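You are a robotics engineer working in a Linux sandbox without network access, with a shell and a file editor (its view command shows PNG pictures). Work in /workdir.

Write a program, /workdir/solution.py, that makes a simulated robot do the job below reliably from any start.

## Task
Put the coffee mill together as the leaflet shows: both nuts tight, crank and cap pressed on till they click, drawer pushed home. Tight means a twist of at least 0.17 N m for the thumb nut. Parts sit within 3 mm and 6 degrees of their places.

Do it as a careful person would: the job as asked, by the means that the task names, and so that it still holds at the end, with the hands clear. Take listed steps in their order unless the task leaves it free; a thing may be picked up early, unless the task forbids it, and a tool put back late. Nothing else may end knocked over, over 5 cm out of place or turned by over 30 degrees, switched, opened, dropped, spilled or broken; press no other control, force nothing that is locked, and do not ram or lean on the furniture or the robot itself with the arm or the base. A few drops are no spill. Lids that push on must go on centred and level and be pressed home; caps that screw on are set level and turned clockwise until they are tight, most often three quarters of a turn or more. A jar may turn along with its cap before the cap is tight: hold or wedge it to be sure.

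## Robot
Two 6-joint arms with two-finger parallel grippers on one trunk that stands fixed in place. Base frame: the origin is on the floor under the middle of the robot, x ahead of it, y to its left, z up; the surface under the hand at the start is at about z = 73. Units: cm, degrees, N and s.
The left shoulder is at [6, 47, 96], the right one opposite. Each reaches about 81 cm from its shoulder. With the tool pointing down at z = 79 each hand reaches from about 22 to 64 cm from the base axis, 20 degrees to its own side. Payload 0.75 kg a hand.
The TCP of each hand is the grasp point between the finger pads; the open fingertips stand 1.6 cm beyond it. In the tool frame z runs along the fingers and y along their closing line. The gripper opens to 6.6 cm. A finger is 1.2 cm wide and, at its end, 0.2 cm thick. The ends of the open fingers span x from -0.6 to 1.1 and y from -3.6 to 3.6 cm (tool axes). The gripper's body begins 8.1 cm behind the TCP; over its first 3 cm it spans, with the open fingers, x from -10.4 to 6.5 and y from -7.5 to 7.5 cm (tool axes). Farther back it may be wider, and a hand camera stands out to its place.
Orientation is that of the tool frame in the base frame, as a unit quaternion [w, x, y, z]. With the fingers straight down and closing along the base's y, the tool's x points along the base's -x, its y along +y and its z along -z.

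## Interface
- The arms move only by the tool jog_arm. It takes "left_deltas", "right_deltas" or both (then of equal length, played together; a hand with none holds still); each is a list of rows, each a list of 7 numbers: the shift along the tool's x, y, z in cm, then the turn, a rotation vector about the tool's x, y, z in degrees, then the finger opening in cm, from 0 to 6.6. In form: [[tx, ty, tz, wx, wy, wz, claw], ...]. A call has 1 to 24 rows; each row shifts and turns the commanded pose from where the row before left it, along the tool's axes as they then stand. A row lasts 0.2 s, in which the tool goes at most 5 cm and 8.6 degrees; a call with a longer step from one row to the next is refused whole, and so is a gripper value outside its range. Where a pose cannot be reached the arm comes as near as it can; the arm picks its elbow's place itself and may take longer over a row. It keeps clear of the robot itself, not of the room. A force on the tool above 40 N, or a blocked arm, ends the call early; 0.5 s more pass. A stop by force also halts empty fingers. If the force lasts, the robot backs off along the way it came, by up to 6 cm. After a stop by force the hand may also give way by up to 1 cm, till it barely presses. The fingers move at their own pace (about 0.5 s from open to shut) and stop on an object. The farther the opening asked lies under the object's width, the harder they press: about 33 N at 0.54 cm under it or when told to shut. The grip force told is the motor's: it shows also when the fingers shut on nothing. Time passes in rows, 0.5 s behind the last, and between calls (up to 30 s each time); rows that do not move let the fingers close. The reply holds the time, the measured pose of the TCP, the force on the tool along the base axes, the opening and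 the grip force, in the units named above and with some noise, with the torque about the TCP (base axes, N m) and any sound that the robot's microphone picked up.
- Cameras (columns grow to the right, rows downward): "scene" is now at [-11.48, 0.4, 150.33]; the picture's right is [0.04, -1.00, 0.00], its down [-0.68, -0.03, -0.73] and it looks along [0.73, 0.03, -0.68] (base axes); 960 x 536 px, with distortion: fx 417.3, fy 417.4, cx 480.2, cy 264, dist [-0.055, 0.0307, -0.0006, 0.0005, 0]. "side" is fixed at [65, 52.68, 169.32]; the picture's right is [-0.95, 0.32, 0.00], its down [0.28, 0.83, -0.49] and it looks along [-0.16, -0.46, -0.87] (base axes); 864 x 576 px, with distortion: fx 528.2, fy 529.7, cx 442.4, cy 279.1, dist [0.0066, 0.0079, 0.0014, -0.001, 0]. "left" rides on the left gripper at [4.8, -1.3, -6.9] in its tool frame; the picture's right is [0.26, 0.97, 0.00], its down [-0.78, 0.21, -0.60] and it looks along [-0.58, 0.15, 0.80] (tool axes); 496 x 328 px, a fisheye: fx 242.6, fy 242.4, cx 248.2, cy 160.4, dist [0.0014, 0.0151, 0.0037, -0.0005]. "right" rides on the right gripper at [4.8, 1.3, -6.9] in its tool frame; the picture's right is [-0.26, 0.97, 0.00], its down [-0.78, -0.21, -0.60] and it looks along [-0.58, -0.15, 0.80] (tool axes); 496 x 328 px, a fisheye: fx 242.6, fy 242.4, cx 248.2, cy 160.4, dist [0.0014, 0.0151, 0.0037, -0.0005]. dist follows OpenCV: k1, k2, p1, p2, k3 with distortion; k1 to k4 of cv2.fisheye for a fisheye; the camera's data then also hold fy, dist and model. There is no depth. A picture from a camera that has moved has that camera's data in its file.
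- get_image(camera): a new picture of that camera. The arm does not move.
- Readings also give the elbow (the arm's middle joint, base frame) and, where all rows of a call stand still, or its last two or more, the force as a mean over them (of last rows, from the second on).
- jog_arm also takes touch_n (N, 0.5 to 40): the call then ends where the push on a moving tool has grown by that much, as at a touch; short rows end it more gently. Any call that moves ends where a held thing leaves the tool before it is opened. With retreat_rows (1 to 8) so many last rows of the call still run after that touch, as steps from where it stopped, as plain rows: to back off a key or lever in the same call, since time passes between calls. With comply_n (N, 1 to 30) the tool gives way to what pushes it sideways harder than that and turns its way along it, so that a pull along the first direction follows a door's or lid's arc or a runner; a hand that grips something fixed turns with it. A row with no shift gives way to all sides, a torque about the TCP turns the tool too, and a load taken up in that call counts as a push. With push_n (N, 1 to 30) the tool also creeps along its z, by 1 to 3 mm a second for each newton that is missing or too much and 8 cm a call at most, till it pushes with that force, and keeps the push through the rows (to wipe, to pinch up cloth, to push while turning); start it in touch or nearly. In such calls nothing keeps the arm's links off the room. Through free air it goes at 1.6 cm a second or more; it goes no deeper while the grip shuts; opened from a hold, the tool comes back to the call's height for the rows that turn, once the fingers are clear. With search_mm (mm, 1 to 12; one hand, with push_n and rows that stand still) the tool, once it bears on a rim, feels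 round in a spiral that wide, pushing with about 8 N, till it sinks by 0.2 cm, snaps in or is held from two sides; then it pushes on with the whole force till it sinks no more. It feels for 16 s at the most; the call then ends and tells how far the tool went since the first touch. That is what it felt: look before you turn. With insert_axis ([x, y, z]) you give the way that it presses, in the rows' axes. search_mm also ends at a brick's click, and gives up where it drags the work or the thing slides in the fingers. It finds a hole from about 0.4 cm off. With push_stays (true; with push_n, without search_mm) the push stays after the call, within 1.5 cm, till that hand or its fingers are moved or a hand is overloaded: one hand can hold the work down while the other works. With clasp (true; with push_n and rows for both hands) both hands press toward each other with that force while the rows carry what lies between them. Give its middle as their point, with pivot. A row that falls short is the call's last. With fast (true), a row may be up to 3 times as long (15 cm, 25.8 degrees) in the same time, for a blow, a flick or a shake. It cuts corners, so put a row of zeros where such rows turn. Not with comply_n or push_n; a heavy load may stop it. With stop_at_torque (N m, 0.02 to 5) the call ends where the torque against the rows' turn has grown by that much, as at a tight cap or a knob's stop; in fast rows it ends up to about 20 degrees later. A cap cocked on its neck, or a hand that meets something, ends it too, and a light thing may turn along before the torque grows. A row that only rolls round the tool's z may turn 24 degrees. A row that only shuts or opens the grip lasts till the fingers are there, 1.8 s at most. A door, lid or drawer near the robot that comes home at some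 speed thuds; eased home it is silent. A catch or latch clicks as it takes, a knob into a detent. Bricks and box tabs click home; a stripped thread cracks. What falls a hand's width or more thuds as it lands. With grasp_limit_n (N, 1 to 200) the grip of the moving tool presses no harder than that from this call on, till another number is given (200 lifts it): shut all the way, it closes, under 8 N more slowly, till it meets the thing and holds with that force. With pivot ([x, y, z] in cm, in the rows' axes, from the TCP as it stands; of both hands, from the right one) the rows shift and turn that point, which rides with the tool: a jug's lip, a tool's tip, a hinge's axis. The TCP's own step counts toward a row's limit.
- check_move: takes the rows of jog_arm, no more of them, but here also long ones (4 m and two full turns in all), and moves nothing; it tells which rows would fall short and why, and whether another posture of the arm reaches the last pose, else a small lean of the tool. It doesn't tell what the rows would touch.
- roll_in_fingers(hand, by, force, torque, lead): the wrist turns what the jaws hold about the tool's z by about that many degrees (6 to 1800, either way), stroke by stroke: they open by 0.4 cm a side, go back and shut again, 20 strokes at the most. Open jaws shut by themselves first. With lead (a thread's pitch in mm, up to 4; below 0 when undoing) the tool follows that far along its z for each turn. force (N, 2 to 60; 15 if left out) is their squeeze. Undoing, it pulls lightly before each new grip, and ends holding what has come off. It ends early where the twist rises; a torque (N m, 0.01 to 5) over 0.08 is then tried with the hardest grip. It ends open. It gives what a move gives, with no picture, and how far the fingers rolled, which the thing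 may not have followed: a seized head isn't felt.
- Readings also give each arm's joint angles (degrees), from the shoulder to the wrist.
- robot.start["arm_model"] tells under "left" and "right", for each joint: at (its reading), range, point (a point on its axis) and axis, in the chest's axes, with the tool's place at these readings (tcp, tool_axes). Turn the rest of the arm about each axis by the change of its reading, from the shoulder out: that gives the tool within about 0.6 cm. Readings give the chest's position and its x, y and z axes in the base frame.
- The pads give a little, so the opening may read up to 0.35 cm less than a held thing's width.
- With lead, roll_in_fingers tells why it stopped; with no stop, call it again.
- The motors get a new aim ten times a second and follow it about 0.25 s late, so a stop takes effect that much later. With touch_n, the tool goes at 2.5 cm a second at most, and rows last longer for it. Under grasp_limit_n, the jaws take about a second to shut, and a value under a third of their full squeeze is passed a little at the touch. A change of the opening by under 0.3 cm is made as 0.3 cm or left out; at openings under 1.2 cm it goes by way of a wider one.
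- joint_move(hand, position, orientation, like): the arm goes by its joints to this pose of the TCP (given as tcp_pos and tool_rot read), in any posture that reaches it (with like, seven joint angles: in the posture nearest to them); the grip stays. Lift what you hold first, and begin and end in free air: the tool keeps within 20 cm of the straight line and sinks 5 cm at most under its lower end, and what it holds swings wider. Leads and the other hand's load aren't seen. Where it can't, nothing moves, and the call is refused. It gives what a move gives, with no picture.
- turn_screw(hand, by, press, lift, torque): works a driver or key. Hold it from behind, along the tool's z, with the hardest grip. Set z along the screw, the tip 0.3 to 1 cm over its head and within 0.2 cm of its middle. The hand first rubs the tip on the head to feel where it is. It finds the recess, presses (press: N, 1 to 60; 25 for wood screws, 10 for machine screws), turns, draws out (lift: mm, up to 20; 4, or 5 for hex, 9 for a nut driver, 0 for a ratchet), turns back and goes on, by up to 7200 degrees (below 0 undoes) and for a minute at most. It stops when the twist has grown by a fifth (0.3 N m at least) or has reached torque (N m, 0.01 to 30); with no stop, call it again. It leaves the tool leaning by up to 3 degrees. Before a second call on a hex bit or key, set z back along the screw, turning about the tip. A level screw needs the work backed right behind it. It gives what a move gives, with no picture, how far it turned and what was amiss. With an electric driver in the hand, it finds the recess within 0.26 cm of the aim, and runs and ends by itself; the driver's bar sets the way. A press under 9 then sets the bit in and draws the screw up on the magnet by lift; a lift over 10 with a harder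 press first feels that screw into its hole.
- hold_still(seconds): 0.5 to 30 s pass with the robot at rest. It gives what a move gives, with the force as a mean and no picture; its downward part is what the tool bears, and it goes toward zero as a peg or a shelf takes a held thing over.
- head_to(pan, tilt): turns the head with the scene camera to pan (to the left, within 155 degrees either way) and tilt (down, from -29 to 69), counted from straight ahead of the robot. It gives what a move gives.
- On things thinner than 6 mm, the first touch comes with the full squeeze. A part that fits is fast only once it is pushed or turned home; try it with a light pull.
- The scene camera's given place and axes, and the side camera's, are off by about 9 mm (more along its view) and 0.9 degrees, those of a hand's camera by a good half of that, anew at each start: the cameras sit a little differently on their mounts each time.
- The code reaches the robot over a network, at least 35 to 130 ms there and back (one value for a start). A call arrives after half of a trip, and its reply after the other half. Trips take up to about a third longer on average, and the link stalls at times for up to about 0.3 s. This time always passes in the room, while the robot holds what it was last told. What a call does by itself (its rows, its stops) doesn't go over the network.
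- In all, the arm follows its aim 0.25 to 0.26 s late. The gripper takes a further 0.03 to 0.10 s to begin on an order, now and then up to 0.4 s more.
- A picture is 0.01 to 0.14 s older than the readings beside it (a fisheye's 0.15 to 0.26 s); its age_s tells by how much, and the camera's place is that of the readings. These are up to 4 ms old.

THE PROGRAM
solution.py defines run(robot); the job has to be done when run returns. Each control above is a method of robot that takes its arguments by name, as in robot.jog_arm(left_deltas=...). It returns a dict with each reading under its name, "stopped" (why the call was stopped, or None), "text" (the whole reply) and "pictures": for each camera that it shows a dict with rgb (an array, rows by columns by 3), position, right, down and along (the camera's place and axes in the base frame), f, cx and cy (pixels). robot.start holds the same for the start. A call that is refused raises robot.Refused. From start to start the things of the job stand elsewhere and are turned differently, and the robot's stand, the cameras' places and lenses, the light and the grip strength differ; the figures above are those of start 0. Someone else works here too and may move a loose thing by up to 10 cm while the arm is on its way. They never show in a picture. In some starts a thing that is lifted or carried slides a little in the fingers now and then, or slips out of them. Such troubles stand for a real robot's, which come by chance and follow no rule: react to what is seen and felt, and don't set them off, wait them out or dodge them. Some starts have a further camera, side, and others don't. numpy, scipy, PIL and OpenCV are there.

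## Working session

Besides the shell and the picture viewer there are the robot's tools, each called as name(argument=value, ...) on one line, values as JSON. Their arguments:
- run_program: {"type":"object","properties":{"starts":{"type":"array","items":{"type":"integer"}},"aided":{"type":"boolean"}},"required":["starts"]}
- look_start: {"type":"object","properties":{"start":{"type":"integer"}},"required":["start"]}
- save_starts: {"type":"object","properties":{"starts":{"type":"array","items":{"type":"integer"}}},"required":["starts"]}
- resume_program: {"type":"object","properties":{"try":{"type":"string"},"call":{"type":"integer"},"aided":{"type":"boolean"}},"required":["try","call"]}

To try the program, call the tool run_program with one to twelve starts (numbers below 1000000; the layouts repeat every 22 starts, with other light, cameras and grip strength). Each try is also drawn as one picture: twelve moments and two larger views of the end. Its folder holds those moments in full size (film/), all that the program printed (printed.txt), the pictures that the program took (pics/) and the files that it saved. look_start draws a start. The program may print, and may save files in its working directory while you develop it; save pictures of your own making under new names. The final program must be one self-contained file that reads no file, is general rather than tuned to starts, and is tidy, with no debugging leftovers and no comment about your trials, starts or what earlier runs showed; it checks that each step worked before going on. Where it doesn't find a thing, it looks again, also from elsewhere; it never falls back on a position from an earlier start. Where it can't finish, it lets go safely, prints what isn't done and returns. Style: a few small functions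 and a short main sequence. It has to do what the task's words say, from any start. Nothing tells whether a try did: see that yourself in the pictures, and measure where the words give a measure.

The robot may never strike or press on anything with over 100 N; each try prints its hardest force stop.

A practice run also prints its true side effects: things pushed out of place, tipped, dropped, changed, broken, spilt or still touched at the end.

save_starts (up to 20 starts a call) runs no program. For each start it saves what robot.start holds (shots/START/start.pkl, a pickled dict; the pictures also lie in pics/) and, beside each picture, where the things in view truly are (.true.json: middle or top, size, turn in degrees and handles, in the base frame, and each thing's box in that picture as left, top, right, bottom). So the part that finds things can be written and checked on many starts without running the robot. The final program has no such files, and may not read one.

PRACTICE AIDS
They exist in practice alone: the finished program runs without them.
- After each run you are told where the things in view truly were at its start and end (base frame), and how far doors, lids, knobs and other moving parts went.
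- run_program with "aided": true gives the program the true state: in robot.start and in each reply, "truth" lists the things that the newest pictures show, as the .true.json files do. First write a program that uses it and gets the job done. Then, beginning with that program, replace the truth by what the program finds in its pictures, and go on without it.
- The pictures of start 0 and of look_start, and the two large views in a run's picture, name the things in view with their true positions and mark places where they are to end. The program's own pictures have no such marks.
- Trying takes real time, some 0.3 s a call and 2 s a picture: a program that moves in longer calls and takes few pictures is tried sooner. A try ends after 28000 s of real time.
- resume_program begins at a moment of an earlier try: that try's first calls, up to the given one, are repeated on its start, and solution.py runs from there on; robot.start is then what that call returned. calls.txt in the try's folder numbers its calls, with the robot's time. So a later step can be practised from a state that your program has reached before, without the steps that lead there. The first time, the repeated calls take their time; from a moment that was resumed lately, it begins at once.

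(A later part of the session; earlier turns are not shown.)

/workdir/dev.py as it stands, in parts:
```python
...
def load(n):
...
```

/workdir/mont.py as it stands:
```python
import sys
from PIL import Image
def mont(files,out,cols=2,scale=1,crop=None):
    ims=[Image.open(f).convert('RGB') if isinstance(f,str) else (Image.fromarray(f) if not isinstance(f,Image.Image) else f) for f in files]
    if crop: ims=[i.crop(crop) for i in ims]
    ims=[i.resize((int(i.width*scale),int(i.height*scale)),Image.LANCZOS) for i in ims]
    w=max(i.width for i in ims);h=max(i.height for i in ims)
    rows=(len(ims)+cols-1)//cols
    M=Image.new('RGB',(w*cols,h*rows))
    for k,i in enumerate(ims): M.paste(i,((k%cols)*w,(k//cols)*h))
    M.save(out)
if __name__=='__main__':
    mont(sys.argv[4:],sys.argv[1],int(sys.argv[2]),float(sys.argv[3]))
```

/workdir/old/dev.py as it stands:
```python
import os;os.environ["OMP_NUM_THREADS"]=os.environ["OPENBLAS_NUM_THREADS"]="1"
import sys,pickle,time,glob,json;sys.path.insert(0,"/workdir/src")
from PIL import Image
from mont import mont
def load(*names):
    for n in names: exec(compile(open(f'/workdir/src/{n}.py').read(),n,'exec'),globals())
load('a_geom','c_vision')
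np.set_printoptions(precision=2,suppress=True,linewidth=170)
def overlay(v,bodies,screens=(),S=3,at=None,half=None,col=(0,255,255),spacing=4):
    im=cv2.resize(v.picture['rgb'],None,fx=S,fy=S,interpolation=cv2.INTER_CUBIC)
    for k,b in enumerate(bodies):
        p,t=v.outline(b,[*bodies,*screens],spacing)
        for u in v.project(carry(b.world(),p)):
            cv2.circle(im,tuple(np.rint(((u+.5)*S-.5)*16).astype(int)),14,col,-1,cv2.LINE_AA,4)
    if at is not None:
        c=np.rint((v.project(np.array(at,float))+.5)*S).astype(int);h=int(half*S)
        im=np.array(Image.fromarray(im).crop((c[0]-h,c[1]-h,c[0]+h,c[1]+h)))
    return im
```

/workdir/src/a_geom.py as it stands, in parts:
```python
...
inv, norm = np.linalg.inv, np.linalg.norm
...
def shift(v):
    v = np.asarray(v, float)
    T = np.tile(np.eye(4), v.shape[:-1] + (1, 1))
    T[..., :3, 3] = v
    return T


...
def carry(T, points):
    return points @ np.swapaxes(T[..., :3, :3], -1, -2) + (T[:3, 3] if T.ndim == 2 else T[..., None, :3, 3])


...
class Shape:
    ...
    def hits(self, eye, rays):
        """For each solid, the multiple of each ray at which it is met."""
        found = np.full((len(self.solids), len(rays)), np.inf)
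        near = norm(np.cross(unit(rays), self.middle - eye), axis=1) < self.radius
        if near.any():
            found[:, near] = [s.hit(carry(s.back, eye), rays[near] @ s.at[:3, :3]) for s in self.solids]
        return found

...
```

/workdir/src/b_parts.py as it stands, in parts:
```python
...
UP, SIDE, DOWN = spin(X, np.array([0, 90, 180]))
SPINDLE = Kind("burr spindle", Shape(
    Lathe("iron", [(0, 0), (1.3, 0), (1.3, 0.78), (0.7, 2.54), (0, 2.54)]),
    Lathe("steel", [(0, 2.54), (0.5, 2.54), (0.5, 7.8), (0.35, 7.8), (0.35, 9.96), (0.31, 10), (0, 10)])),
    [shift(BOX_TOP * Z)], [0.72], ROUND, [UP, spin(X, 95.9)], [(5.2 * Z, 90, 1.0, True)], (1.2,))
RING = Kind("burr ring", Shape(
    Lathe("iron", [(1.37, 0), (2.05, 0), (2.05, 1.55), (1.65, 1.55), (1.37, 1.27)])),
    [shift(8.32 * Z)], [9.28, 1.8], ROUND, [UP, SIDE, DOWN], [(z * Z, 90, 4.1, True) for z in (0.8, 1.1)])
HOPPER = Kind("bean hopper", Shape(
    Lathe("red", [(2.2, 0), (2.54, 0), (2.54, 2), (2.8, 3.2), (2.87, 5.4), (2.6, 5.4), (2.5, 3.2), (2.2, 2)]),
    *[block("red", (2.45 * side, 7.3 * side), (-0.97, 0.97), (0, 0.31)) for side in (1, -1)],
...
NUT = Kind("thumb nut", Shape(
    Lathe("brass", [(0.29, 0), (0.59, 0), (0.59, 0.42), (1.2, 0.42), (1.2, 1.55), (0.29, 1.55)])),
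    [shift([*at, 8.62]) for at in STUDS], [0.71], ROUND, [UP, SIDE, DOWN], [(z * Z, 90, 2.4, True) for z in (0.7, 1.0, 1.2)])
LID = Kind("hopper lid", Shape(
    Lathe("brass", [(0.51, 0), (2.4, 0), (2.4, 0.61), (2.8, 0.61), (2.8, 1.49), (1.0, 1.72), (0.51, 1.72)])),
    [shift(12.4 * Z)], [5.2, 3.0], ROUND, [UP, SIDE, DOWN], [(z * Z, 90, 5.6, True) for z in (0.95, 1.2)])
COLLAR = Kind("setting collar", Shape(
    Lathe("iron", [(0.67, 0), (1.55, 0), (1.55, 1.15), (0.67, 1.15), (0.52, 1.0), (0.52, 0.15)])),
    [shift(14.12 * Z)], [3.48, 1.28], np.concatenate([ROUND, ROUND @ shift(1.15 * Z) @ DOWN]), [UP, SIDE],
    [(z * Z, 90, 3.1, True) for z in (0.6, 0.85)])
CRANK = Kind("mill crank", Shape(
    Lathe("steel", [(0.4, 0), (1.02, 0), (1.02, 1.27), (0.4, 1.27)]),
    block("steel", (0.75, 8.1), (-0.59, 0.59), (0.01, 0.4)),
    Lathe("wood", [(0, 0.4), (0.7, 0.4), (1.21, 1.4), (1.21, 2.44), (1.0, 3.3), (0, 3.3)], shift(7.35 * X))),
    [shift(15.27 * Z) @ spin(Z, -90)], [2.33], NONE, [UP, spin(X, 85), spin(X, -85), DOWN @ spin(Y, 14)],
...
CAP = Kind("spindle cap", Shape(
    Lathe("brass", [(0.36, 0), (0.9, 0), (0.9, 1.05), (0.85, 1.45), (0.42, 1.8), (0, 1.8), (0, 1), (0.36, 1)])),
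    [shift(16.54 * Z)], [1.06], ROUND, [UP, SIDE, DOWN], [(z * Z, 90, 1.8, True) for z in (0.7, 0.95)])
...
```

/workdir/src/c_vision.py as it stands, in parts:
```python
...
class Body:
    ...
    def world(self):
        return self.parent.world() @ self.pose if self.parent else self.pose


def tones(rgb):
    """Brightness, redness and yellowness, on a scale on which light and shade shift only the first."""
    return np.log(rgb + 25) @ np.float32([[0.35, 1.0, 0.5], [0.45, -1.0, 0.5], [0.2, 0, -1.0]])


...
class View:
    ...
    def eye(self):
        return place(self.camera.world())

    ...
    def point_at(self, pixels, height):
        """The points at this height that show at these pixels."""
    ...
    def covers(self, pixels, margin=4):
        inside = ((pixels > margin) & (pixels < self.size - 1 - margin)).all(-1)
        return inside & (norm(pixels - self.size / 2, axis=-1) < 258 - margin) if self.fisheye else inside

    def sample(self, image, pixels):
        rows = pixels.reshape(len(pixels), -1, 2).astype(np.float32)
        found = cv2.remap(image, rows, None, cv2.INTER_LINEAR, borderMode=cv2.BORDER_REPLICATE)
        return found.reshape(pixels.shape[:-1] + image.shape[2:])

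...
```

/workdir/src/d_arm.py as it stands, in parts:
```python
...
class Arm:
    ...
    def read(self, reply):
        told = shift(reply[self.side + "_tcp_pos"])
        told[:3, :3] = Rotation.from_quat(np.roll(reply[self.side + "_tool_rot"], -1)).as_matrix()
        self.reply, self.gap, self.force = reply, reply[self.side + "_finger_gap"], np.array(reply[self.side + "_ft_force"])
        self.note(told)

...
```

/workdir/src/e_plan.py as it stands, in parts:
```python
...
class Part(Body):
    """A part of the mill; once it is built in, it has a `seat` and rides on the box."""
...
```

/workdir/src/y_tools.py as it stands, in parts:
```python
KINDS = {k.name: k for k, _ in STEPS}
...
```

```bash
cd /workdir; python3 - <<'E'
p='src/b_parts.py';s=open(p).read()
for a,b in [("[(0, 0), (1.3, 0), (1.3, 0.78), (0.7, 2.54), (0, 2.54)]","[(0, 0), (1.29, 0), (1.29, 0.79), (0.68, 2.62), (0, 2.62)]"),
("[(0, 2.54), (0.5, 2.54), (0.5, 7.8), (0.35, 7.8), (0.35, 9.96), (0.31, 10), (0, 10)]","[(0, 2.62), (0.49, 2.62), (0.49, 7.78), (0.34, 7.78), (0.34, 9.96), (0, 9.96)]"),
("[(1.37, 0), (2.05, 0), (2.05, 1.55), (1.65, 1.55), (1.37, 1.27)]","[(1.46, 0), (2.1, 0), (2.1, 1.57), (1.71, 1.57), (1.4, 1.28)]"),
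("[(2.2, 0), (2.54, 0), (2.54, 2), (2.8, 3.2), (2.87, 5.4), (2.6, 5.4), (2.5, 3.2), (2.2, 2)]","[(2.24, 0), (2.61, 0), (2.66, 2), (2.79, 3.2), (2.91, 5.39), (2.64, 5.39), (2.5, 3.2), (2.2, 2)]"),
("[(0.29, 0), (0.59, 0), (0.59, 0.42), (1.2, 0.42), (1.2, 1.55), (0.29, 1.55)]","[(0.32, 0), (0.63, 0), (0.63, 0.43), (1.235, 0.43), (1.235, 1.55), (0.32, 1.55)]"),
("[(0.51, 0), (2.4, 0), (2.4, 0.61), (2.8, 0.61), (2.8, 1.49), (1.0, 1.72), (0.51, 1.72)]","[(0.53, 0), (2.4, 0), (2.4, 0.56), (2.9, 0.56), (2.91, 1.51), (1.0, 1.72), (0.53, 1.72)]"),
("[(0.67, 0), (1.55, 0), (1.55, 1.15), (0.67, 1.15), (0.52, 1.0), (0.52, 0.15)]","[(0.65, 0), (1.585, 0), (1.585, 1.18), (0.65, 1.18), (0.5, 1.03), (0.5, 0.15)]"),
("shift(1.15 * Z) @ DOWN","shift(1.18 * Z) @ DOWN"),
("[(0.4, 0), (1.02, 0), (1.02, 1.27), (0.4, 1.27)]","[(0.4, 0), (1.0, 0), (1.0, 1.22), (0.4, 1.22)]"),
("[(0, 0.4), (0.7, 0.4), (1.21, 1.4), (1.21, 2.44), (1.0, 3.3), (0, 3.3)]","[(0, 0.4), (0.68, 0.4), (1.19, 1.35), (1.19, 2.42), (1.0, 3.24), (0, 3.24)]"),
("[(0.36, 0), (0.9, 0), (0.9, 1.05), (0.85, 1.45), (0.42, 1.8)","[(0.36, 0), (0.88, 0), (0.89, 1.05), (0.81, 1.52), (0.42, 1.8)")]:
    assert a in s,a
    s=s.replace(a,b)
open(p,'w').write(s)
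E
python3 t_gt.py > /tmp/gt.txt; cat > t_col2.py <<'E'
from dev import *
E={};S={}
for n in range(22):
    b,V=load(n);G=pickle.load(open(f'data/gt{n}.pkl','rb'))
    for g in G: E.setdefault(g['name'],[]).append(g['err'])
    for i,v in enumerate(V):
        if v.tag not in('over','close','scene') or (v.tag=='close' and i%2): continue
        parts=[Part(KINDS[g['name']],g['pose']) for g in G if i in g['idx']]
        st=3 if v.tag!='close' else 5
        px=np.mgrid[0:v.size[0]:st,0:v.size[1]:st].reshape(2,-1).T.astype(float);px=px[v.covers(px)]
        P=v.point_at(px,74.5);ok=(P[:,0]>28)&(P[:,0]<72)&(np.abs(P[:,1])<48);px,P=px[ok],P[ok];rays=P-v.eye()
        bodies=parts+v.screens+b.furniture[1:];H=[];lab=[]
        for body in bodies:
            T=body.world();H.append(body.shape.hits(carry(inv(T),v.eye()),rays@T[:3,:3]))
            lab+=['board' if body is b.board else 'box' if body is b.mill else (s.paint or ('table','leaflet')[k]) for k,s in enumerate(body.shape.solids)]
        l=np.array(lab)[np.concatenate(H).argmin(0)];c=tones(v.sample(v.rgb,px))
        if (l=='board').sum()<50: continue
        ref=np.median(c[l=='board'],0);S.setdefault('ref',[]).append(np.c_[ref[None],ref[None]])
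        for k in set(l): S.setdefault(k,[]).append(np.c_[c,c-ref][l==k][::20 if k in('board','table','black','box') else 1])
for k,e in E.items(): e=np.array(e);print(k,np.median(e,0),e.std(0))
S={k:np.concatenate(s) for k,s in S.items()};pickle.dump(S,open('data/col.pkl','wb'))
for k,s in S.items(): print(k,len(s),'\n',np.percentile(s,[10,50,90],0).T.round(2).tolist())
E
time python3 t_col2.py
```

```text
mill crank [ 0.06  0.03 -0.12] [0.1  0.08 0.1 ]
thumb nut [-0.03 -0.03  0.05] [0.07 0.06 0.07]
burr ring [-0.02  0.03  0.03] [0.08 0.04 0.08]
setting collar [-0.05 -0.01  0.06] [0.08 0.06 0.06]
burr spindle [0.04 0.01 0.01] [0.09 0.08 0.1 ]
hopper lid [-0.04 -0.02  0.05] [0.07 0.07 0.1 ]
grounds drawer [-0.04  0.01 -0.03] [0.06 0.06 0.07]
bean hopper [-0.05 -0.04  0.13] [0.06 0.04 0.06]
spindle cap [ 0.01 -0.    0.02] [0.08 0.07 0.06]
ref 418 
 [[5.1, 5.35, 5.5], [0.08, 0.15, 0.21], [0.29, 0.37, 0.43], [5.1, 5.35, 5.5], [0.08, 0.15, 0.21], [0.29, 0.37, 0.43]]
leaflet 60451 
 [[4.84, 5.24, 5.51], [-0.14, -0.05, 0.08], [0.03, 0.09, 0.17], [-0.37, -0.11, 0.18], [-0.29, -0.2, -0.07], [-0.31, -0.27, -0.21]]
steel 9492 
 [[4.73, 5.09, 5.46], [-0.04, 0.1, 0.21], [0.03, 0.22, 0.42], [-0.51, -0.23, 0.12], [-0.19, -0.05, 0.05], [-0.32, -0.15, 0.03]]
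walnut 8576 
 [[4.21, 4.58, 5.05], [0.12, 0.24, 0.32], [0.25, 0.4, 0.52], [-1.1, -0.73, -0.28], [-0.03, 0.1, 0.18], [-0.1, 0.04, 0.15]]
wood 45417 
 [[4.64, 5.03, 5.41], [0.1, 0.19, 0.27], [0.28, 0.4, 0.51], [-0.66, -0.28, 0.05], [-0.04, 0.04, 0.12], [-0.07, 0.03, 0.13]]
table 39336 
 [[4.97, 5.33, 5.56], [-0.15, -0.09, -0.03], [0.0, 0.07, 0.14], [-0.33, -0.06, 0.19], [-0.3, -0.24, -0.15], [-0.33, -0.29, -0.22]]
brass 35647 
 [[4.55, 4.93, 5.33], [0.09, 0.26, 0.35], [0.49, 0.94, 1.1], [-0.75, -0.41, -0.01], [-0.05, 0.1, 0.21], [0.14, 0.59, 0.73]]
box 7293 
 [[4.2, 4.63, 5.09], [0.18, 0.29, 0.37], [0.26, 0.41, 0.53], [-1.1, -0.67, -0.29], [0.03, 0.14, 0.23], [-0.09, 0.05, 0.16]]
iron 21894 
 [[4.13, 4.53, 5.0], [-0.02, 0.08, 0.18], [0.02, 0.14, 0.35], [-1.16, -0.8, -0.35], [-0.17, -0.07, 0.04], [-0.33, -0.22, -0.02]]
red 41274 
 [[3.99, 4.45, 4.95], [0.38, 0.7, 0.94], [0.38, 0.56, 0.67], [-1.33, -0.86, -0.4], [0.23, 0.55, 0.8], [0.03, 0.2, 0.31]]
board 42767 
 [[4.97, 5.34, 5.53], [0.04, 0.15, 0.22], [0.24, 0.36, 0.44], [-0.27, 0.0, 0.13], [-0.06, -0.0, 0.04], [-0.08, -0.0, 0.04]]
black 24592 
 [[4.0, 4.29, 4.8], [-0.04, 0.03, 0.11], [0.01, 0.09, 0.2], [-1.33, -1.04, -0.49], [-0.19, -0.12, -0.03], [-0.33, -0.28, -0.16]]
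real	0m26.847s
user	0m26.117s
sys	0m0.358s
```

```bash
cd /workdir/src; wc -l *.py; cat a_geom.py b_parts.py c_vision.py
```

```text
  202 a_geom.py
   81 b_parts.py
  183 c_vision.py
  229 d_arm.py
  204 e_plan.py
   64 exp0.py
  112 f_calib.py
  320 g_job.py
   36 kin0.py
   27 y_tools.py
  143 z_debug.py
 1601 total
import itertools

import cv2
import numpy as np
from scipy.optimize import least_squares
from scipy.sparse.csgraph import shortest_path
from scipy.spatial import ConvexHull
from scipy.spatial.distance import cdist
from scipy.spatial.transform import Rotation

# ---------------------------------------------------------------- poses (4 x 4 matrices; cm and degrees)

X, Y, Z = np.eye(3)
inv, norm = np.linalg.inv, np.linalg.norm


def unit(v):
    return v / (norm(v, axis=-1, keepdims=True) + 1e-12)


def wrap(angle):
    return (angle + 180) % 360 - 180


def bearing(v):
    return np.degrees(np.arctan2(v[..., 1], v[..., 0]))


def angle_between(a, b):
    return np.degrees(np.arccos(np.clip((unit(a) * unit(b)).sum(-1), -1, 1)))


def shift(v):
    v = np.asarray(v, float)
    T = np.tile(np.eye(4), v.shape[:-1] + (1, 1))
    T[..., :3, 3] = v
    return T


def turn(vector):
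    """The pose that turns by this rotation vector."""
    vector = np.asarray(vector, float)
    T = shift(np.zeros_like(vector))
    T[..., :3, :3] = Rotation.from_rotvec(vector.reshape(-1, 3), degrees=True).as_matrix().reshape(T.shape[:-2] + (3, 3))
    return T


def spin(axis, angle):
    return turn(np.multiply.outer(angle, axis))


def turn_of(T):
    vector = Rotation.from_matrix(T[..., :3, :3].reshape(-1, 3, 3)).as_rotvec(degrees=True)
    return vector.reshape(T.shape[:-2] + (3,))


def place(T):
    return T[..., :3, 3]


def axis_z(T):
    return T[..., :3, 2]


def carry(T, points):
    return points @ np.swapaxes(T[..., :3, :3], -1, -2) + (T[:3, 3] if T.ndim == 2 else T[..., None, :3, 3])


def nudge(T, step):
    """T shifted by step[:3] and turned about its own origin by step[3:], both along the outer axes."""
    return shift(place(T) + step[..., :3]) @ turn(step[..., 3:]) @ shift(-place(T)) @ T


def difference(goal, T):
    """The step by which nudge takes T to goal."""
    return np.concatenate([place(goal) - place(T), turn_of(goal @ inv(T))], -1)


def aim(azimuth, tilt, roll=0.0):
    """The turn of a tool that points down, leans by tilt toward azimuth and is rolled about itself."""
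    return spin(Z, azimuth) @ spin(Y, 180 - np.asarray(tilt, float)) @ spin(Z, roll)


# ---------------------------------------------------------------- solids


class Lathe:
    """A solid of revolution about its z; the (r, z) outline runs counter-clockwise."""

    def __init__(self, paint, outline, at=np.eye(4)):
        self.paint, self.at, self.back = paint, at, inv(at)
        self.a = np.array(outline, float)
        self.d = np.roll(self.a, -1, 0) - self.a
        self.d[self.d[:, 1] == 0, 1] = 2e-3
        self.n = unit(self.d[:, ::-1] * [1, -1])
        self.wall = self.a[:, 0] + self.d[:, 0] / 2 > 0
        around = spin(Z, np.arange(0, 360, 15.0))[:, :3, 0]
        self.corners = np.concatenate([r * around + z * Z for r, z in self.a])

    def edges(self, eye, step):
        """Points, tangents and validity of the creases and contours that face the eye."""
        parts = []
        for i, (r, z) in enumerate(self.a):
            if r > 0:
                phi = np.linspace(0, 2 * np.pi, max(8, int(2 * np.pi * r / step)), endpoint=False)
                out = np.stack([np.cos(phi), np.sin(phi), 0 * phi], 1)
                p = r * out + z * Z
                front = [((n[0] * out + n[1] * Z) * (eye - p)).sum(1) > 0 for n in self.n[[i - 1, i]]]
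                sharp = self.n[i - 1] @ self.n[i] < 0.75
                parts.append((p, np.cross(Z, out), (front[0] ^ front[1]) | (front[0] & sharp)))
            if self.wall[i] and self.n[i, 0] > 0.2:
                cosine = (self.n[i] @ (r, z - eye[2])) / (self.n[i, 0] * np.hypot(*eye[:2]) + 1e-9)
                count = max(1, int(norm(self.d[i]) / step + 0.5))
                rz = self.a[i] + self.d[i] * ((np.arange(count) + 0.5) / count)[:, None]
                for sign in (-1, 1):
                    phi = np.arctan2(eye[1], eye[0]) + sign * np.arccos(np.clip(cosine, -1, 1))
                    plane = np.array([[np.cos(phi), np.sin(phi), 0], Z])
                    parts.append((rz @ plane, np.tile(unit(self.d[i]) @ plane, (count, 1)), np.full(count, abs(cosine) < 1)))
        return [np.concatenate(column) for column in zip(*parts)]

    def hit(self, eye, rays):
        """The multiple of each ray at which it first meets the solid."""
        (r, z), (dr, dz) = self.a[self.wall].T, self.d[self.wall].T
        u, v = r * dz + dr * (eye[2] - z), dr * rays[:, 2:]
        a = dz ** 2 * (rays[:, :2] ** 2).sum(1, keepdims=True) - v * v
        b = dz ** 2 * (rays[:, :2] @ eye[:2])[:, None] - u * v
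        with np.errstate(invalid="ignore", divide="ignore"):
            root = np.sqrt(b * b - a * (dz ** 2 * (eye[:2] @ eye[:2]) - u * u))
            t = np.stack([(root - b) / a, (-root - b) / a])
            along = (eye[2] + t * rays[:, 2:] - z) / dz
            return np.where((t > 0) & (along >= 0) & (along <= 1), t, np.inf).min((0, 2))

    def distance(self, points):
        """Signed distance from the solid."""
        r = np.hypot(points[:, 0], points[:, 1])[:, None] - self.a[self.wall, 0]
        z = points[:, 2:] - self.a[self.wall, 1]
        dr, dz = self.d[self.wall].T
        along = np.clip((r * dr + z * dz) / (dr * dr + dz * dz), 0, 1)
        inside = (((z < 0) != (z < dz)) & (r < dr * z / dz)).sum(1) % 2
        return np.sqrt(((r - along * dr) ** 2 + (z - along * dz) ** 2).min(1)) * (1 - 2 * inside)


class Hull:
    """The convex solid round some corners."""

    def __init__(self, paint, corners, at=np.eye(4)):
        self.paint, self.at, self.back, self.corners = paint, at, inv(at), np.array(corners, float)
        hull = ConvexHull(self.corners)
        self.planes = np.unique(hull.equations.round(6), axis=0)
        self.lines = []
        for i, (face, others) in enumerate(zip(hull.simplices, hull.neighbors)):
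            for k, j in enumerate(others):
                normals = hull.equations[[i, j], :3]
                if i < j and normals[0] @ normals[1] < 0.9999:
                    self.lines.append((*self.corners[np.delete(face, k)], normals))

    def edges(self, eye, step):
        parts = []
        for a, b, normals in self.lines:
            count = max(1, int(norm(b - a) / step))
            front = normals @ (eye - a) > 0
            shown = front[0] != front[1] or (front[0] and normals[0] @ normals[1] < 0.75)
            parts.append((a + np.outer((np.arange(count) + 0.5) / count, b - a), np.tile(unit(b - a), (count, 1)), np.full(count, shown)))
        return [np.concatenate(column) for column in zip(*parts)]

    def hit(self, eye, rays):
        slope = rays @ self.planes[:, :3].T + 1e-12
        t = -(self.planes[:, :3] @ eye + self.planes[:, 3]) / slope
        enter, leave = np.where(slope < 0, t, -np.inf).max(1), np.where(slope > 0, t, np.inf).min(1)
        return np.where((enter < leave) & (enter > 0), enter, np.inf)

    def distance(self, points):
        return (points @ self.planes[:, :3].T + self.planes[:, 3]).max(1)


def block(paint, xs, ys, zs, at=np.eye(4)):
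    return Hull(paint, list(itertools.product(xs, ys, zs)), at)


class Shape:
    """Solids that move as one; all arguments and results are in the shape's own frame."""

    def __init__(self, *solids):
        self.solids = solids
        self.corners = np.concatenate([carry(s.at, s.corners) for s in solids])
        self.middle = (self.corners.min(0) + self.corners.max(0)) / 2
        self.radius = norm(self.corners - self.middle, axis=1).max()

    def edges(self, eye, step):
        parts = [(s, *s.edges(carry(s.back, eye), step)) for s in self.solids]
        return [np.concatenate(column) for column in zip(*[(carry(s.at, p), t @ s.at[:3, :3].T, ok) for s, p, t, ok in parts])]

    def hits(self, eye, rays):
        """For each solid, the multiple of each ray at which it is met."""
        found = np.full((len(self.solids), len(rays)), np.inf)
        near = norm(np.cross(unit(rays), self.middle - eye), axis=1) < self.radius
        if near.any():
            found[:, near] = [s.hit(carry(s.back, eye), rays[near] @ s.at[:3, :3]) for s in self.solids]
        return found

    def distance(self, points):
        return np.min([s.distance(carry(s.back, points)) for s in self.solids], 0)


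# ---------------------------------------------------------------- the mill and its parts

TABLE, BOARD_TOP, BOX_TOP, STUD_TOP, SPINDLE_TOP = -1.5, 0.0, 7.6, 9.33, 17.6   # heights in the mill's frame
BOARD_X, BOARD_Y = (-14, 12), (-35, 35)
STUDS = [(-4.44, 4.44), (4.44, -4.44)]
THREAD = 0.6                                                                    # how far a nut screws down
FINGERTIP = 1.6

BOARD = Shape(block("wood", BOARD_X, BOARD_Y, (TABLE, BOARD_TOP)))
BOX = Shape(block("walnut", (-6.4, 6.4), (-6.4, 6.4), (0, 0.95)),
            *[block("walnut", (-5.6, 5.6), (2.92 * side, 5.6 * side), (0.95, 4.6)) for side in (1, -1)],
            block("walnut", (-5.6, 5.6), (-5.6, 5.6), (4.6, 6.88)),
            block("brass", (-5.62, -5.1), (-3.05, 3.05), (5.14, 6.51)),
            block("walnut", (-5.98, 5.98), (-5.98, 5.98), (6.88, BOX_TOP)),
            Lathe("iron", [(1.35, 0), (2.09, 0), (2.09, 0.72), (1.5, 0.72), (1.35, 0.57)], shift(BOX_TOP * Z)),
            *[Lathe("steel", [(0, 0), (0.29, 0), (0.29, 1.65), (0.21, 1.73), (0, 1.73)], shift([*at, BOX_TOP])) for at in STUDS])


class Kind:
    """A sort of part; its frame has the origin under the middle of the end that goes in first.

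    seats: where it goes, in the mill's frame. gates: distances from there, along `way`, at which it must be lined up.
    turns: turns that leave it as it was. rests: turns in which it lies on a flat top.
    pinches: (point, bearing of the closing line, width, fit for seating) of the ways to hold it.
    """

    def __init__(self, name, shape, seats, gates, turns, rests, pinches, depths=(0.45, 0.9), way=Z):
        self.name, self.shape, self.seats, self.gates, self.way = name, shape, seats, gates, way
        self.turns, self.rests = turns, rests
        grasps = [(shift(point) @ spin(Z, line - 90) @ spin(Y, lean) @ shift(Z * (depth - FINGERTIP)), width, seating, depth)
                  for point, line, width, seating in pinches for lean in np.arange(0, 360, 6) for depth in depths]
        self.grasps, self.widths, self.seating, self.depths = map(np.array, zip(*grasps))


ROUND, HALF, NONE = spin(Z, np.arange(0, 360, 12)), spin(Z, np.array([0, 180])), spin(Z, np.array([0]))
UP, SIDE, DOWN = spin(X, np.array([0, 90, 180]))

SPINDLE = Kind("burr spindle", Shape(
    Lathe("iron", [(0, 0), (1.29, 0), (1.29, 0.79), (0.68, 2.62), (0, 2.62)]),
    Lathe("steel", [(0, 2.62), (0.49, 2.62), (0.49, 7.78), (0.34, 7.78), (0.34, 9.96), (0, 9.96)])),
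    [shift(BOX_TOP * Z)], [0.72], ROUND, [UP, spin(X, 95.9)], [(5.2 * Z, 90, 1.0, True)], (1.2,))
RING = Kind("burr ring", Shape(
    Lathe("iron", [(1.46, 0), (2.1, 0), (2.1, 1.57), (1.71, 1.57), (1.4, 1.28)])),
    [shift(8.32 * Z)], [9.28, 1.8], ROUND, [UP, SIDE, DOWN], [(z * Z, 90, 4.1, True) for z in (0.8, 1.1)])
HOPPER = Kind("bean hopper", Shape(
    Lathe("red", [(2.24, 0), (2.61, 0), (2.66, 2), (2.79, 3.2), (2.91, 5.39), (2.64, 5.39), (2.5, 3.2), (2.2, 2)]),
    *[block("red", (2.45 * side, 7.3 * side), (-0.97, 0.97), (0, 0.31)) for side in (1, -1)],
    *[Lathe("red", [(0.33, 0), (0.35, 0), (0.35, 0.315), (0.33, 0.315)], shift(6.28 * side * X)) for side in (1, -1)]),
    [shift(BOX_TOP * Z) @ spin(Z, -45)], [10, 2.27], HALF, [UP, spin(X, 86.5), spin(X, -86.5), DOWN],
    [(4.3 * Z, line, 5.68, True) for line in range(0, 180, 15)], (0.9,))
NUT = Kind("thumb nut", Shape(
    Lathe("brass", [(0.32, 0), (0.63, 0), (0.63, 0.43), (1.235, 0.43), (1.235, 1.55), (0.32, 1.55)])),
    [shift([*at, 8.62]) for at in STUDS], [0.71], ROUND, [UP, SIDE, DOWN], [(z * Z, 90, 2.4, True) for z in (0.7, 1.0, 1.2)])
LID = Kind("hopper lid", Shape(
    Lathe("brass", [(0.53, 0), (2.4, 0), (2.4, 0.56), (2.9, 0.56), (2.91, 1.51), (1.0, 1.72), (0.53, 1.72)])),
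    [shift(12.4 * Z)], [5.2, 3.0], ROUND, [UP, SIDE, DOWN], [(z * Z, 90, 5.6, True) for z in (0.95, 1.2)])
COLLAR = Kind("setting collar", Shape(
    Lathe("iron", [(0.65, 0), (1.585, 0), (1.585, 1.18), (0.65, 1.18), (0.5, 1.03), (0.5, 0.15)])),
    [shift(14.12 * Z)], [3.48, 1.28], np.concatenate([ROUND, ROUND @ shift(1.18 * Z) @ DOWN]), [UP, SIDE],
    [(z * Z, 90, 3.1, True) for z in (0.6, 0.85)])
CRANK = Kind("mill crank", Shape(
    Lathe("steel", [(0.4, 0), (1.0, 0), (1.0, 1.22), (0.4, 1.22)]),
    block("steel", (0.75, 8.1), (-0.59, 0.59), (0.01, 0.4)),
    Lathe("wood", [(0, 0.4), (0.68, 0.4), (1.19, 1.35), (1.19, 2.42), (1.0, 3.24), (0, 3.24)], shift(7.35 * X))),
    [shift(15.27 * Z) @ spin(Z, -90)], [2.33], NONE, [UP, spin(X, 85), spin(X, -85), DOWN @ spin(Y, 14)],
    [(0.95 * Z, line, 2.04, True) for line in range(60, 121, 15)] + [((7.35, 0, 1.95), line, 2.42, False) for line in range(0, 180, 30)])
CAP = Kind("spindle cap", Shape(
    Lathe("brass", [(0.36, 0), (0.88, 0), (0.89, 1.05), (0.81, 1.52), (0.42, 1.8), (0, 1.8), (0, 1), (0.36, 1)])),
    [shift(16.54 * Z)], [1.06], ROUND, [UP, SIDE, DOWN], [(z * Z, 90, 1.8, True) for z in (0.7, 0.95)])
DRAWER = Kind("grounds drawer", Shape(
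    block("walnut", (-3.3, 3.3), (-9.09, -8.57), (0, 3.9)),
    *[block("wood", (2.46 * side, 2.8 * side), (-8.57, 0), (0, 3.41)) for side in (1, -1)],
    *[block("wood", (-2.8, 2.8), ys, (0, 3.41)) for ys in ((-8.57, -8.23), (-0.34, 0))],
    block("wood", (-2.8, 2.8), (-8.57, 0), (0, 0.34)),
    Lathe("brass", [(0, 0), (0.36, 0), (0.36, 0.98), (0.77, 0.98), (0.77, 2.06), (0.62, 2.21), (0, 2.21)], shift([0, -9.09, 2.06]) @ spin(X, 90))),
    [shift([2.97, 0, 0.95]) @ spin(Z, -90)], [8.57], NONE, [UP],
    [((0, -10.67, 2.06), 0, 1.54, True), ((0, -4.57, 2.6), 0, 5.6, False)], (0.9,), -X)

STEPS = [(SPINDLE, 0), (RING, 0), (HOPPER, 0), (NUT, 0), (NUT, 1), (LID, 0), (COLLAR, 0), (CRANK, 0), (CAP, 0), (DRAWER, 0)]


# ---------------------------------------------------------------- fitting shapes to pictures


class Body:
    """A pose, perhaps with a shape and riding on a parent. fit may move it by about `slack` (6 spreads)."""

    def __init__(self, shape, pose, slack=None, parent=None):
        self.shape, self.pose, self.parent = shape, pose, parent
        self.loosen(slack)

    def loosen(self, slack):
        self.anchor, self.slack = self.pose, None if slack is None else np.repeat(np.array(slack, float), 6 // len(slack))
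        return self

    def chain(self):
        return [self] + (self.parent.chain() if self.parent else [])

    def world(self):
        return self.parent.world() @ self.pose if self.parent else self.pose


def tones(rgb):
    """Brightness, redness and yellowness, on a scale on which light and shade shift only the first."""
    return np.log(rgb + 25) @ np.float32([[0.35, 1.0, 0.5], [0.45, -1.0, 0.5], [0.2, 0, -1.0]])


def camera_pose(picture):
    T = shift(picture["position"])
    T[:3, :3] = Rotation.from_matrix(np.stack([picture[k] for k in ("right", "down", "along")], 1)).as_matrix()
    return T


class View:
    """A picture, the body of the camera that took it and the bodies that may hide others in it."""

    def __init__(self, picture, camera, screens=()):
        self.picture, self.camera, self.screens = picture, camera, list(screens)
        self.f, self.fisheye = picture["f"], picture["model"] == "fisheye"
        self.rgb = cv2.GaussianBlur(picture["rgb"].astype(np.float32), (0, 0), 0.7)
        self.size = np.array(self.rgb.shape[1::-1])

    def eye(self):
        return place(self.camera.world())

    def project(self, points):
        x, y, z = np.moveaxis(carry(inv(self.camera.world()), points), -1, 0)
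        k, p = self.picture["dist"], self.picture
        if self.fisheye:
            r = np.hypot(x, y) + 1e-9
            theta = np.arctan2(r, z)
            scale = theta * np.polyval([*k[3::-1], 1], np.minimum(theta, 1.5) ** 2) / r
            u, v = x * scale, y * scale
        else:
            x, y = x / np.maximum(z, 1), y / np.maximum(z, 1)
            r2 = x * x + y * y
            scale = np.polyval([k[4], k[1], k[0], 1], r2)
            u = x * scale + 2 * k[2] * x * y + k[3] * (r2 + 2 * x * x)
            v = y * scale + 2 * k[3] * x * y + k[2] * (r2 + 2 * y * y)
        return np.stack([p["f"] * u + p["cx"], p["fy"] * v + p["cy"]], -1)

    def point_at(self, pixels, height):
        """The points at this height that show at these pixels."""
        p = self.picture
        matrix = np.array([[p["f"], 0, p["cx"]], [0, p["fy"], p["cy"]], [0, 0, 1]])
        undistort = cv2.fisheye.undistortPoints if self.fisheye else cv2.undistortPoints
        flat = undistort(np.reshape(pixels, (-1, 1, 2)).astype(float), matrix, np.array(p["dist"], float))[:, 0]
        rays = np.c_[flat, np.ones(len(flat))] @ self.camera.world()[:3, :3].T
        points = self.eye() + rays * (height - self.eye()[2]) / np.minimum(rays[:, 2:], -0.05)
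        return points.reshape(np.shape(pixels)[:-1] + (3,))

    def covers(self, pixels, margin=4):
        inside = ((pixels > margin) & (pixels < self.size - 1 - margin)).all(-1)
        return inside & (norm(pixels - self.size / 2, axis=-1) < 258 - margin) if self.fisheye else inside

    def sample(self, image, pixels):
        rows = pixels.reshape(len(pixels), -1, 2).astype(np.float32)
        found = cv2.remap(image, rows, None, cv2.INTER_LINEAR, borderMode=cv2.BORDER_REPLICATE)
        return found.reshape(pixels.shape[:-1] + image.shape[2:])

    def unhidden(self, points, bodies):
        rays, clear = points - self.eye(), np.ones(len(points), bool)
        limit = 1 - 0.12 / norm(rays, axis=1)
        for body in bodies:
            T = body.world()
            clear &= body.shape.hits(carry(inv(T), self.eye()), rays @ T[:3, :3]).min(0) > limit
        return clear

    def outline(self, body, spacing=4):
        """The body's edge points that this view should show, with their tangents, in the body's frame."""
        T = body.world()
        eye = carry(inv(T), self.eye())
        points, tangents, ok = body.shape.edges(eye, spacing * max(8, norm(eye - body.shape.middle)) / self.f)
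        ok &= self.covers(self.project(carry(T, points)))
        points, tangents = points[ok], tangents[ok]
        ok = self.unhidden(carry(T, points), {body, *self.screens})
        return points[ok], tangents[ok]

    def trace(self, body, points, tangents):
        """Pixels and unit normals of edge points."""
        pixels = self.project(carry(body.world(), points))
        along = unit(self.project(carry(body.world(), points + 0.01 * tangents)) - pixels)
        return pixels, along[:, ::-1] * [1, -1]

    def contrast(self, pixels, normals, reach):
        """Offsets along the normals in half pixels, and how sharply the tones and the plain values change there."""
        offsets = np.arange(-2 * reach - 2, 2 * reach + 3) / 2
        line = pixels[:, None] + offsets[:, None] * normals[:, None]
        rgb = sum(self.sample(self.rgb, line + s * normals[:, None, ::-1] * [1, -1]) for s in (-1.3, 0, 1.3)) / 3
        return offsets[2:-2], *[norm(c[:, 3:-1] - c[:, 1:-3], axis=2) * self.covers(line[:, 2:-2], 2) for c in (tones(rgb), rgb)]

    def nearest_edges(self, pixels, normals, reach):
        """How far along its normal each pixel's best edge lies, and how clear that edge is (0 to 1)."""
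        offsets, change, plain = self.contrast(pixels, normals, reach)
        left, mid, right, change = plain[:, :-2], plain[:, 1:-1], plain[:, 2:], change[:, 1:-1]
        clarity = np.where((mid > left) & (mid >= right), change ** 2 / (change ** 2 + 0.04 ** 2), 0)
        best = (clarity * change ** 0.25 * np.exp(-(offsets[1:-1] / reach) ** 2)).argmax(1)[:, None]
        left, mid, right, clarity = [np.take_along_axis(a, best, 1)[:, 0] for a in (left, mid, right, clarity)]
        return offsets[1 + best[:, 0]] + 0.25 * np.clip((right - left) / (2 * mid - left - right + 1e-6), -1, 1), clarity


def edge_rows(view, body, points, tangents, free, reach):
    """Derivatives, offsets and clarity of one body's edge points in one view."""
    pixels, normals = view.trace(body, points, tangents)
    offsets, clarity = view.nearest_edges(pixels, normals, reach)
    points = carry(body.world(), points)
    slope = ((view.project(points + 0.01 * np.eye(3)[:, None]) - pixels) * normals).sum(-1).T / 0.01
    rows = np.zeros((len(points), len(free), 6))
    for i, node in enumerate(free):
        sign = (node in body.chain()) - (node in view.camera.chain())
        if sign:
            axes = node.parent.world()[:3, :3] if node.parent else np.eye(3)
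            rows[:, i] = sign * np.hstack([slope @ axes, np.radians(np.cross(points - place(node.world()), slope)) @ axes])
    return rows.reshape(len(points), -1), offsets, clarity


def fit(sightings, reaches=(8, 6, 4, 3, 2, 2)):
    """Moves all loose bodies and cameras of the (view, body) pairs until the bodies' edges lie on the pictures' edges.

    Each body gets `support`, the share of its edge `points` that were found; each loose one `spread`, its covariance.
    """
    sightings = list(sightings)
    free = list(dict.fromkeys(n for v, b in sightings for n in b.chain() + v.camera.chain() if n.slack is not None))
    prior = np.concatenate([n.slack for n in free]) ** -2.0
    marks = {body: [] for _, body in sightings}
    for turn_no, reach in enumerate(reaches):
        if turn_no % 2 == 0:
            outlines = [o for o in [(v, b, *v.outline(b)) for v, b in sightings] if len(o[2])]
        if not outlines:
            break
        found = [edge_rows(*o, free, reach) for o in outlines]
        rows, offsets, clarity = [np.concatenate(column) for column in zip(*found)]
        clarity = clarity * np.concatenate([np.full(len(o[2]), min(1, 120 / len(o[2]))) for o in outlines])
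        pull = prior * np.concatenate([difference(n.anchor, n.pose) for n in free])
        step = np.zeros(len(prior))
        for scale in (reach, reach / 2, reach / 4, reach / 4):
            weighted = rows.T * (clarity / (1 + ((offsets - rows @ step) / scale) ** 2) / (0.5 * reach) ** 2)
            information = weighted @ rows + np.diag(prior)
            step = np.linalg.solve(information, weighted @ offsets + pull)
        for i, node in enumerate(free):
            node.pose = nudge(node.pose, step[6 * i:6 * i + 6])
            node.spread = inv(information)[6 * i:6 * i + 6, 6 * i:6 * i + 6]
    for k, outline in enumerate(outlines):
        rows, offsets, clarity = found[k]
        marks[outline[1]].extend(clarity * np.exp(-(offsets - rows @ step) ** 2))
    for body, mark in marks.items():
        body.points, body.support = len(mark), sum(mark) / max(len(mark), 1)
    return sum(map(sum, marks.values())) / max(sum(map(len, marks.values())), 1)


def slide(view, bodies, reach):
    """The shift in pixels that lays the bodies' outline best on the picture's edges, and the mean clarity there."""
    traces = [view.trace(b, *view.outline(b, 6)) for b in bodies]
    pixels, normals = [np.concatenate(column) for column in zip(*traces)]
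    if not len(pixels):
        return np.zeros(2), 0.0
    offsets, change, _ = view.contrast(pixels, normals, int(1.5 * reach) + 1)
    clarity = cv2.GaussianBlur(change ** 2 / (change ** 2 + 0.06 ** 2), (9, 1), 0)
    grid = np.mgrid[-reach:reach + 1, -reach:reach + 1].reshape(2, -1).T
    score = np.take_along_axis(clarity, np.rint(2 * (normals @ grid.T - offsets[0])).astype(int), 1).mean(0)
    best = (score * (1 - 0.1 * (grid ** 2).sum(1) / reach ** 2)).argmax()
    return grid[best], score[best]
```

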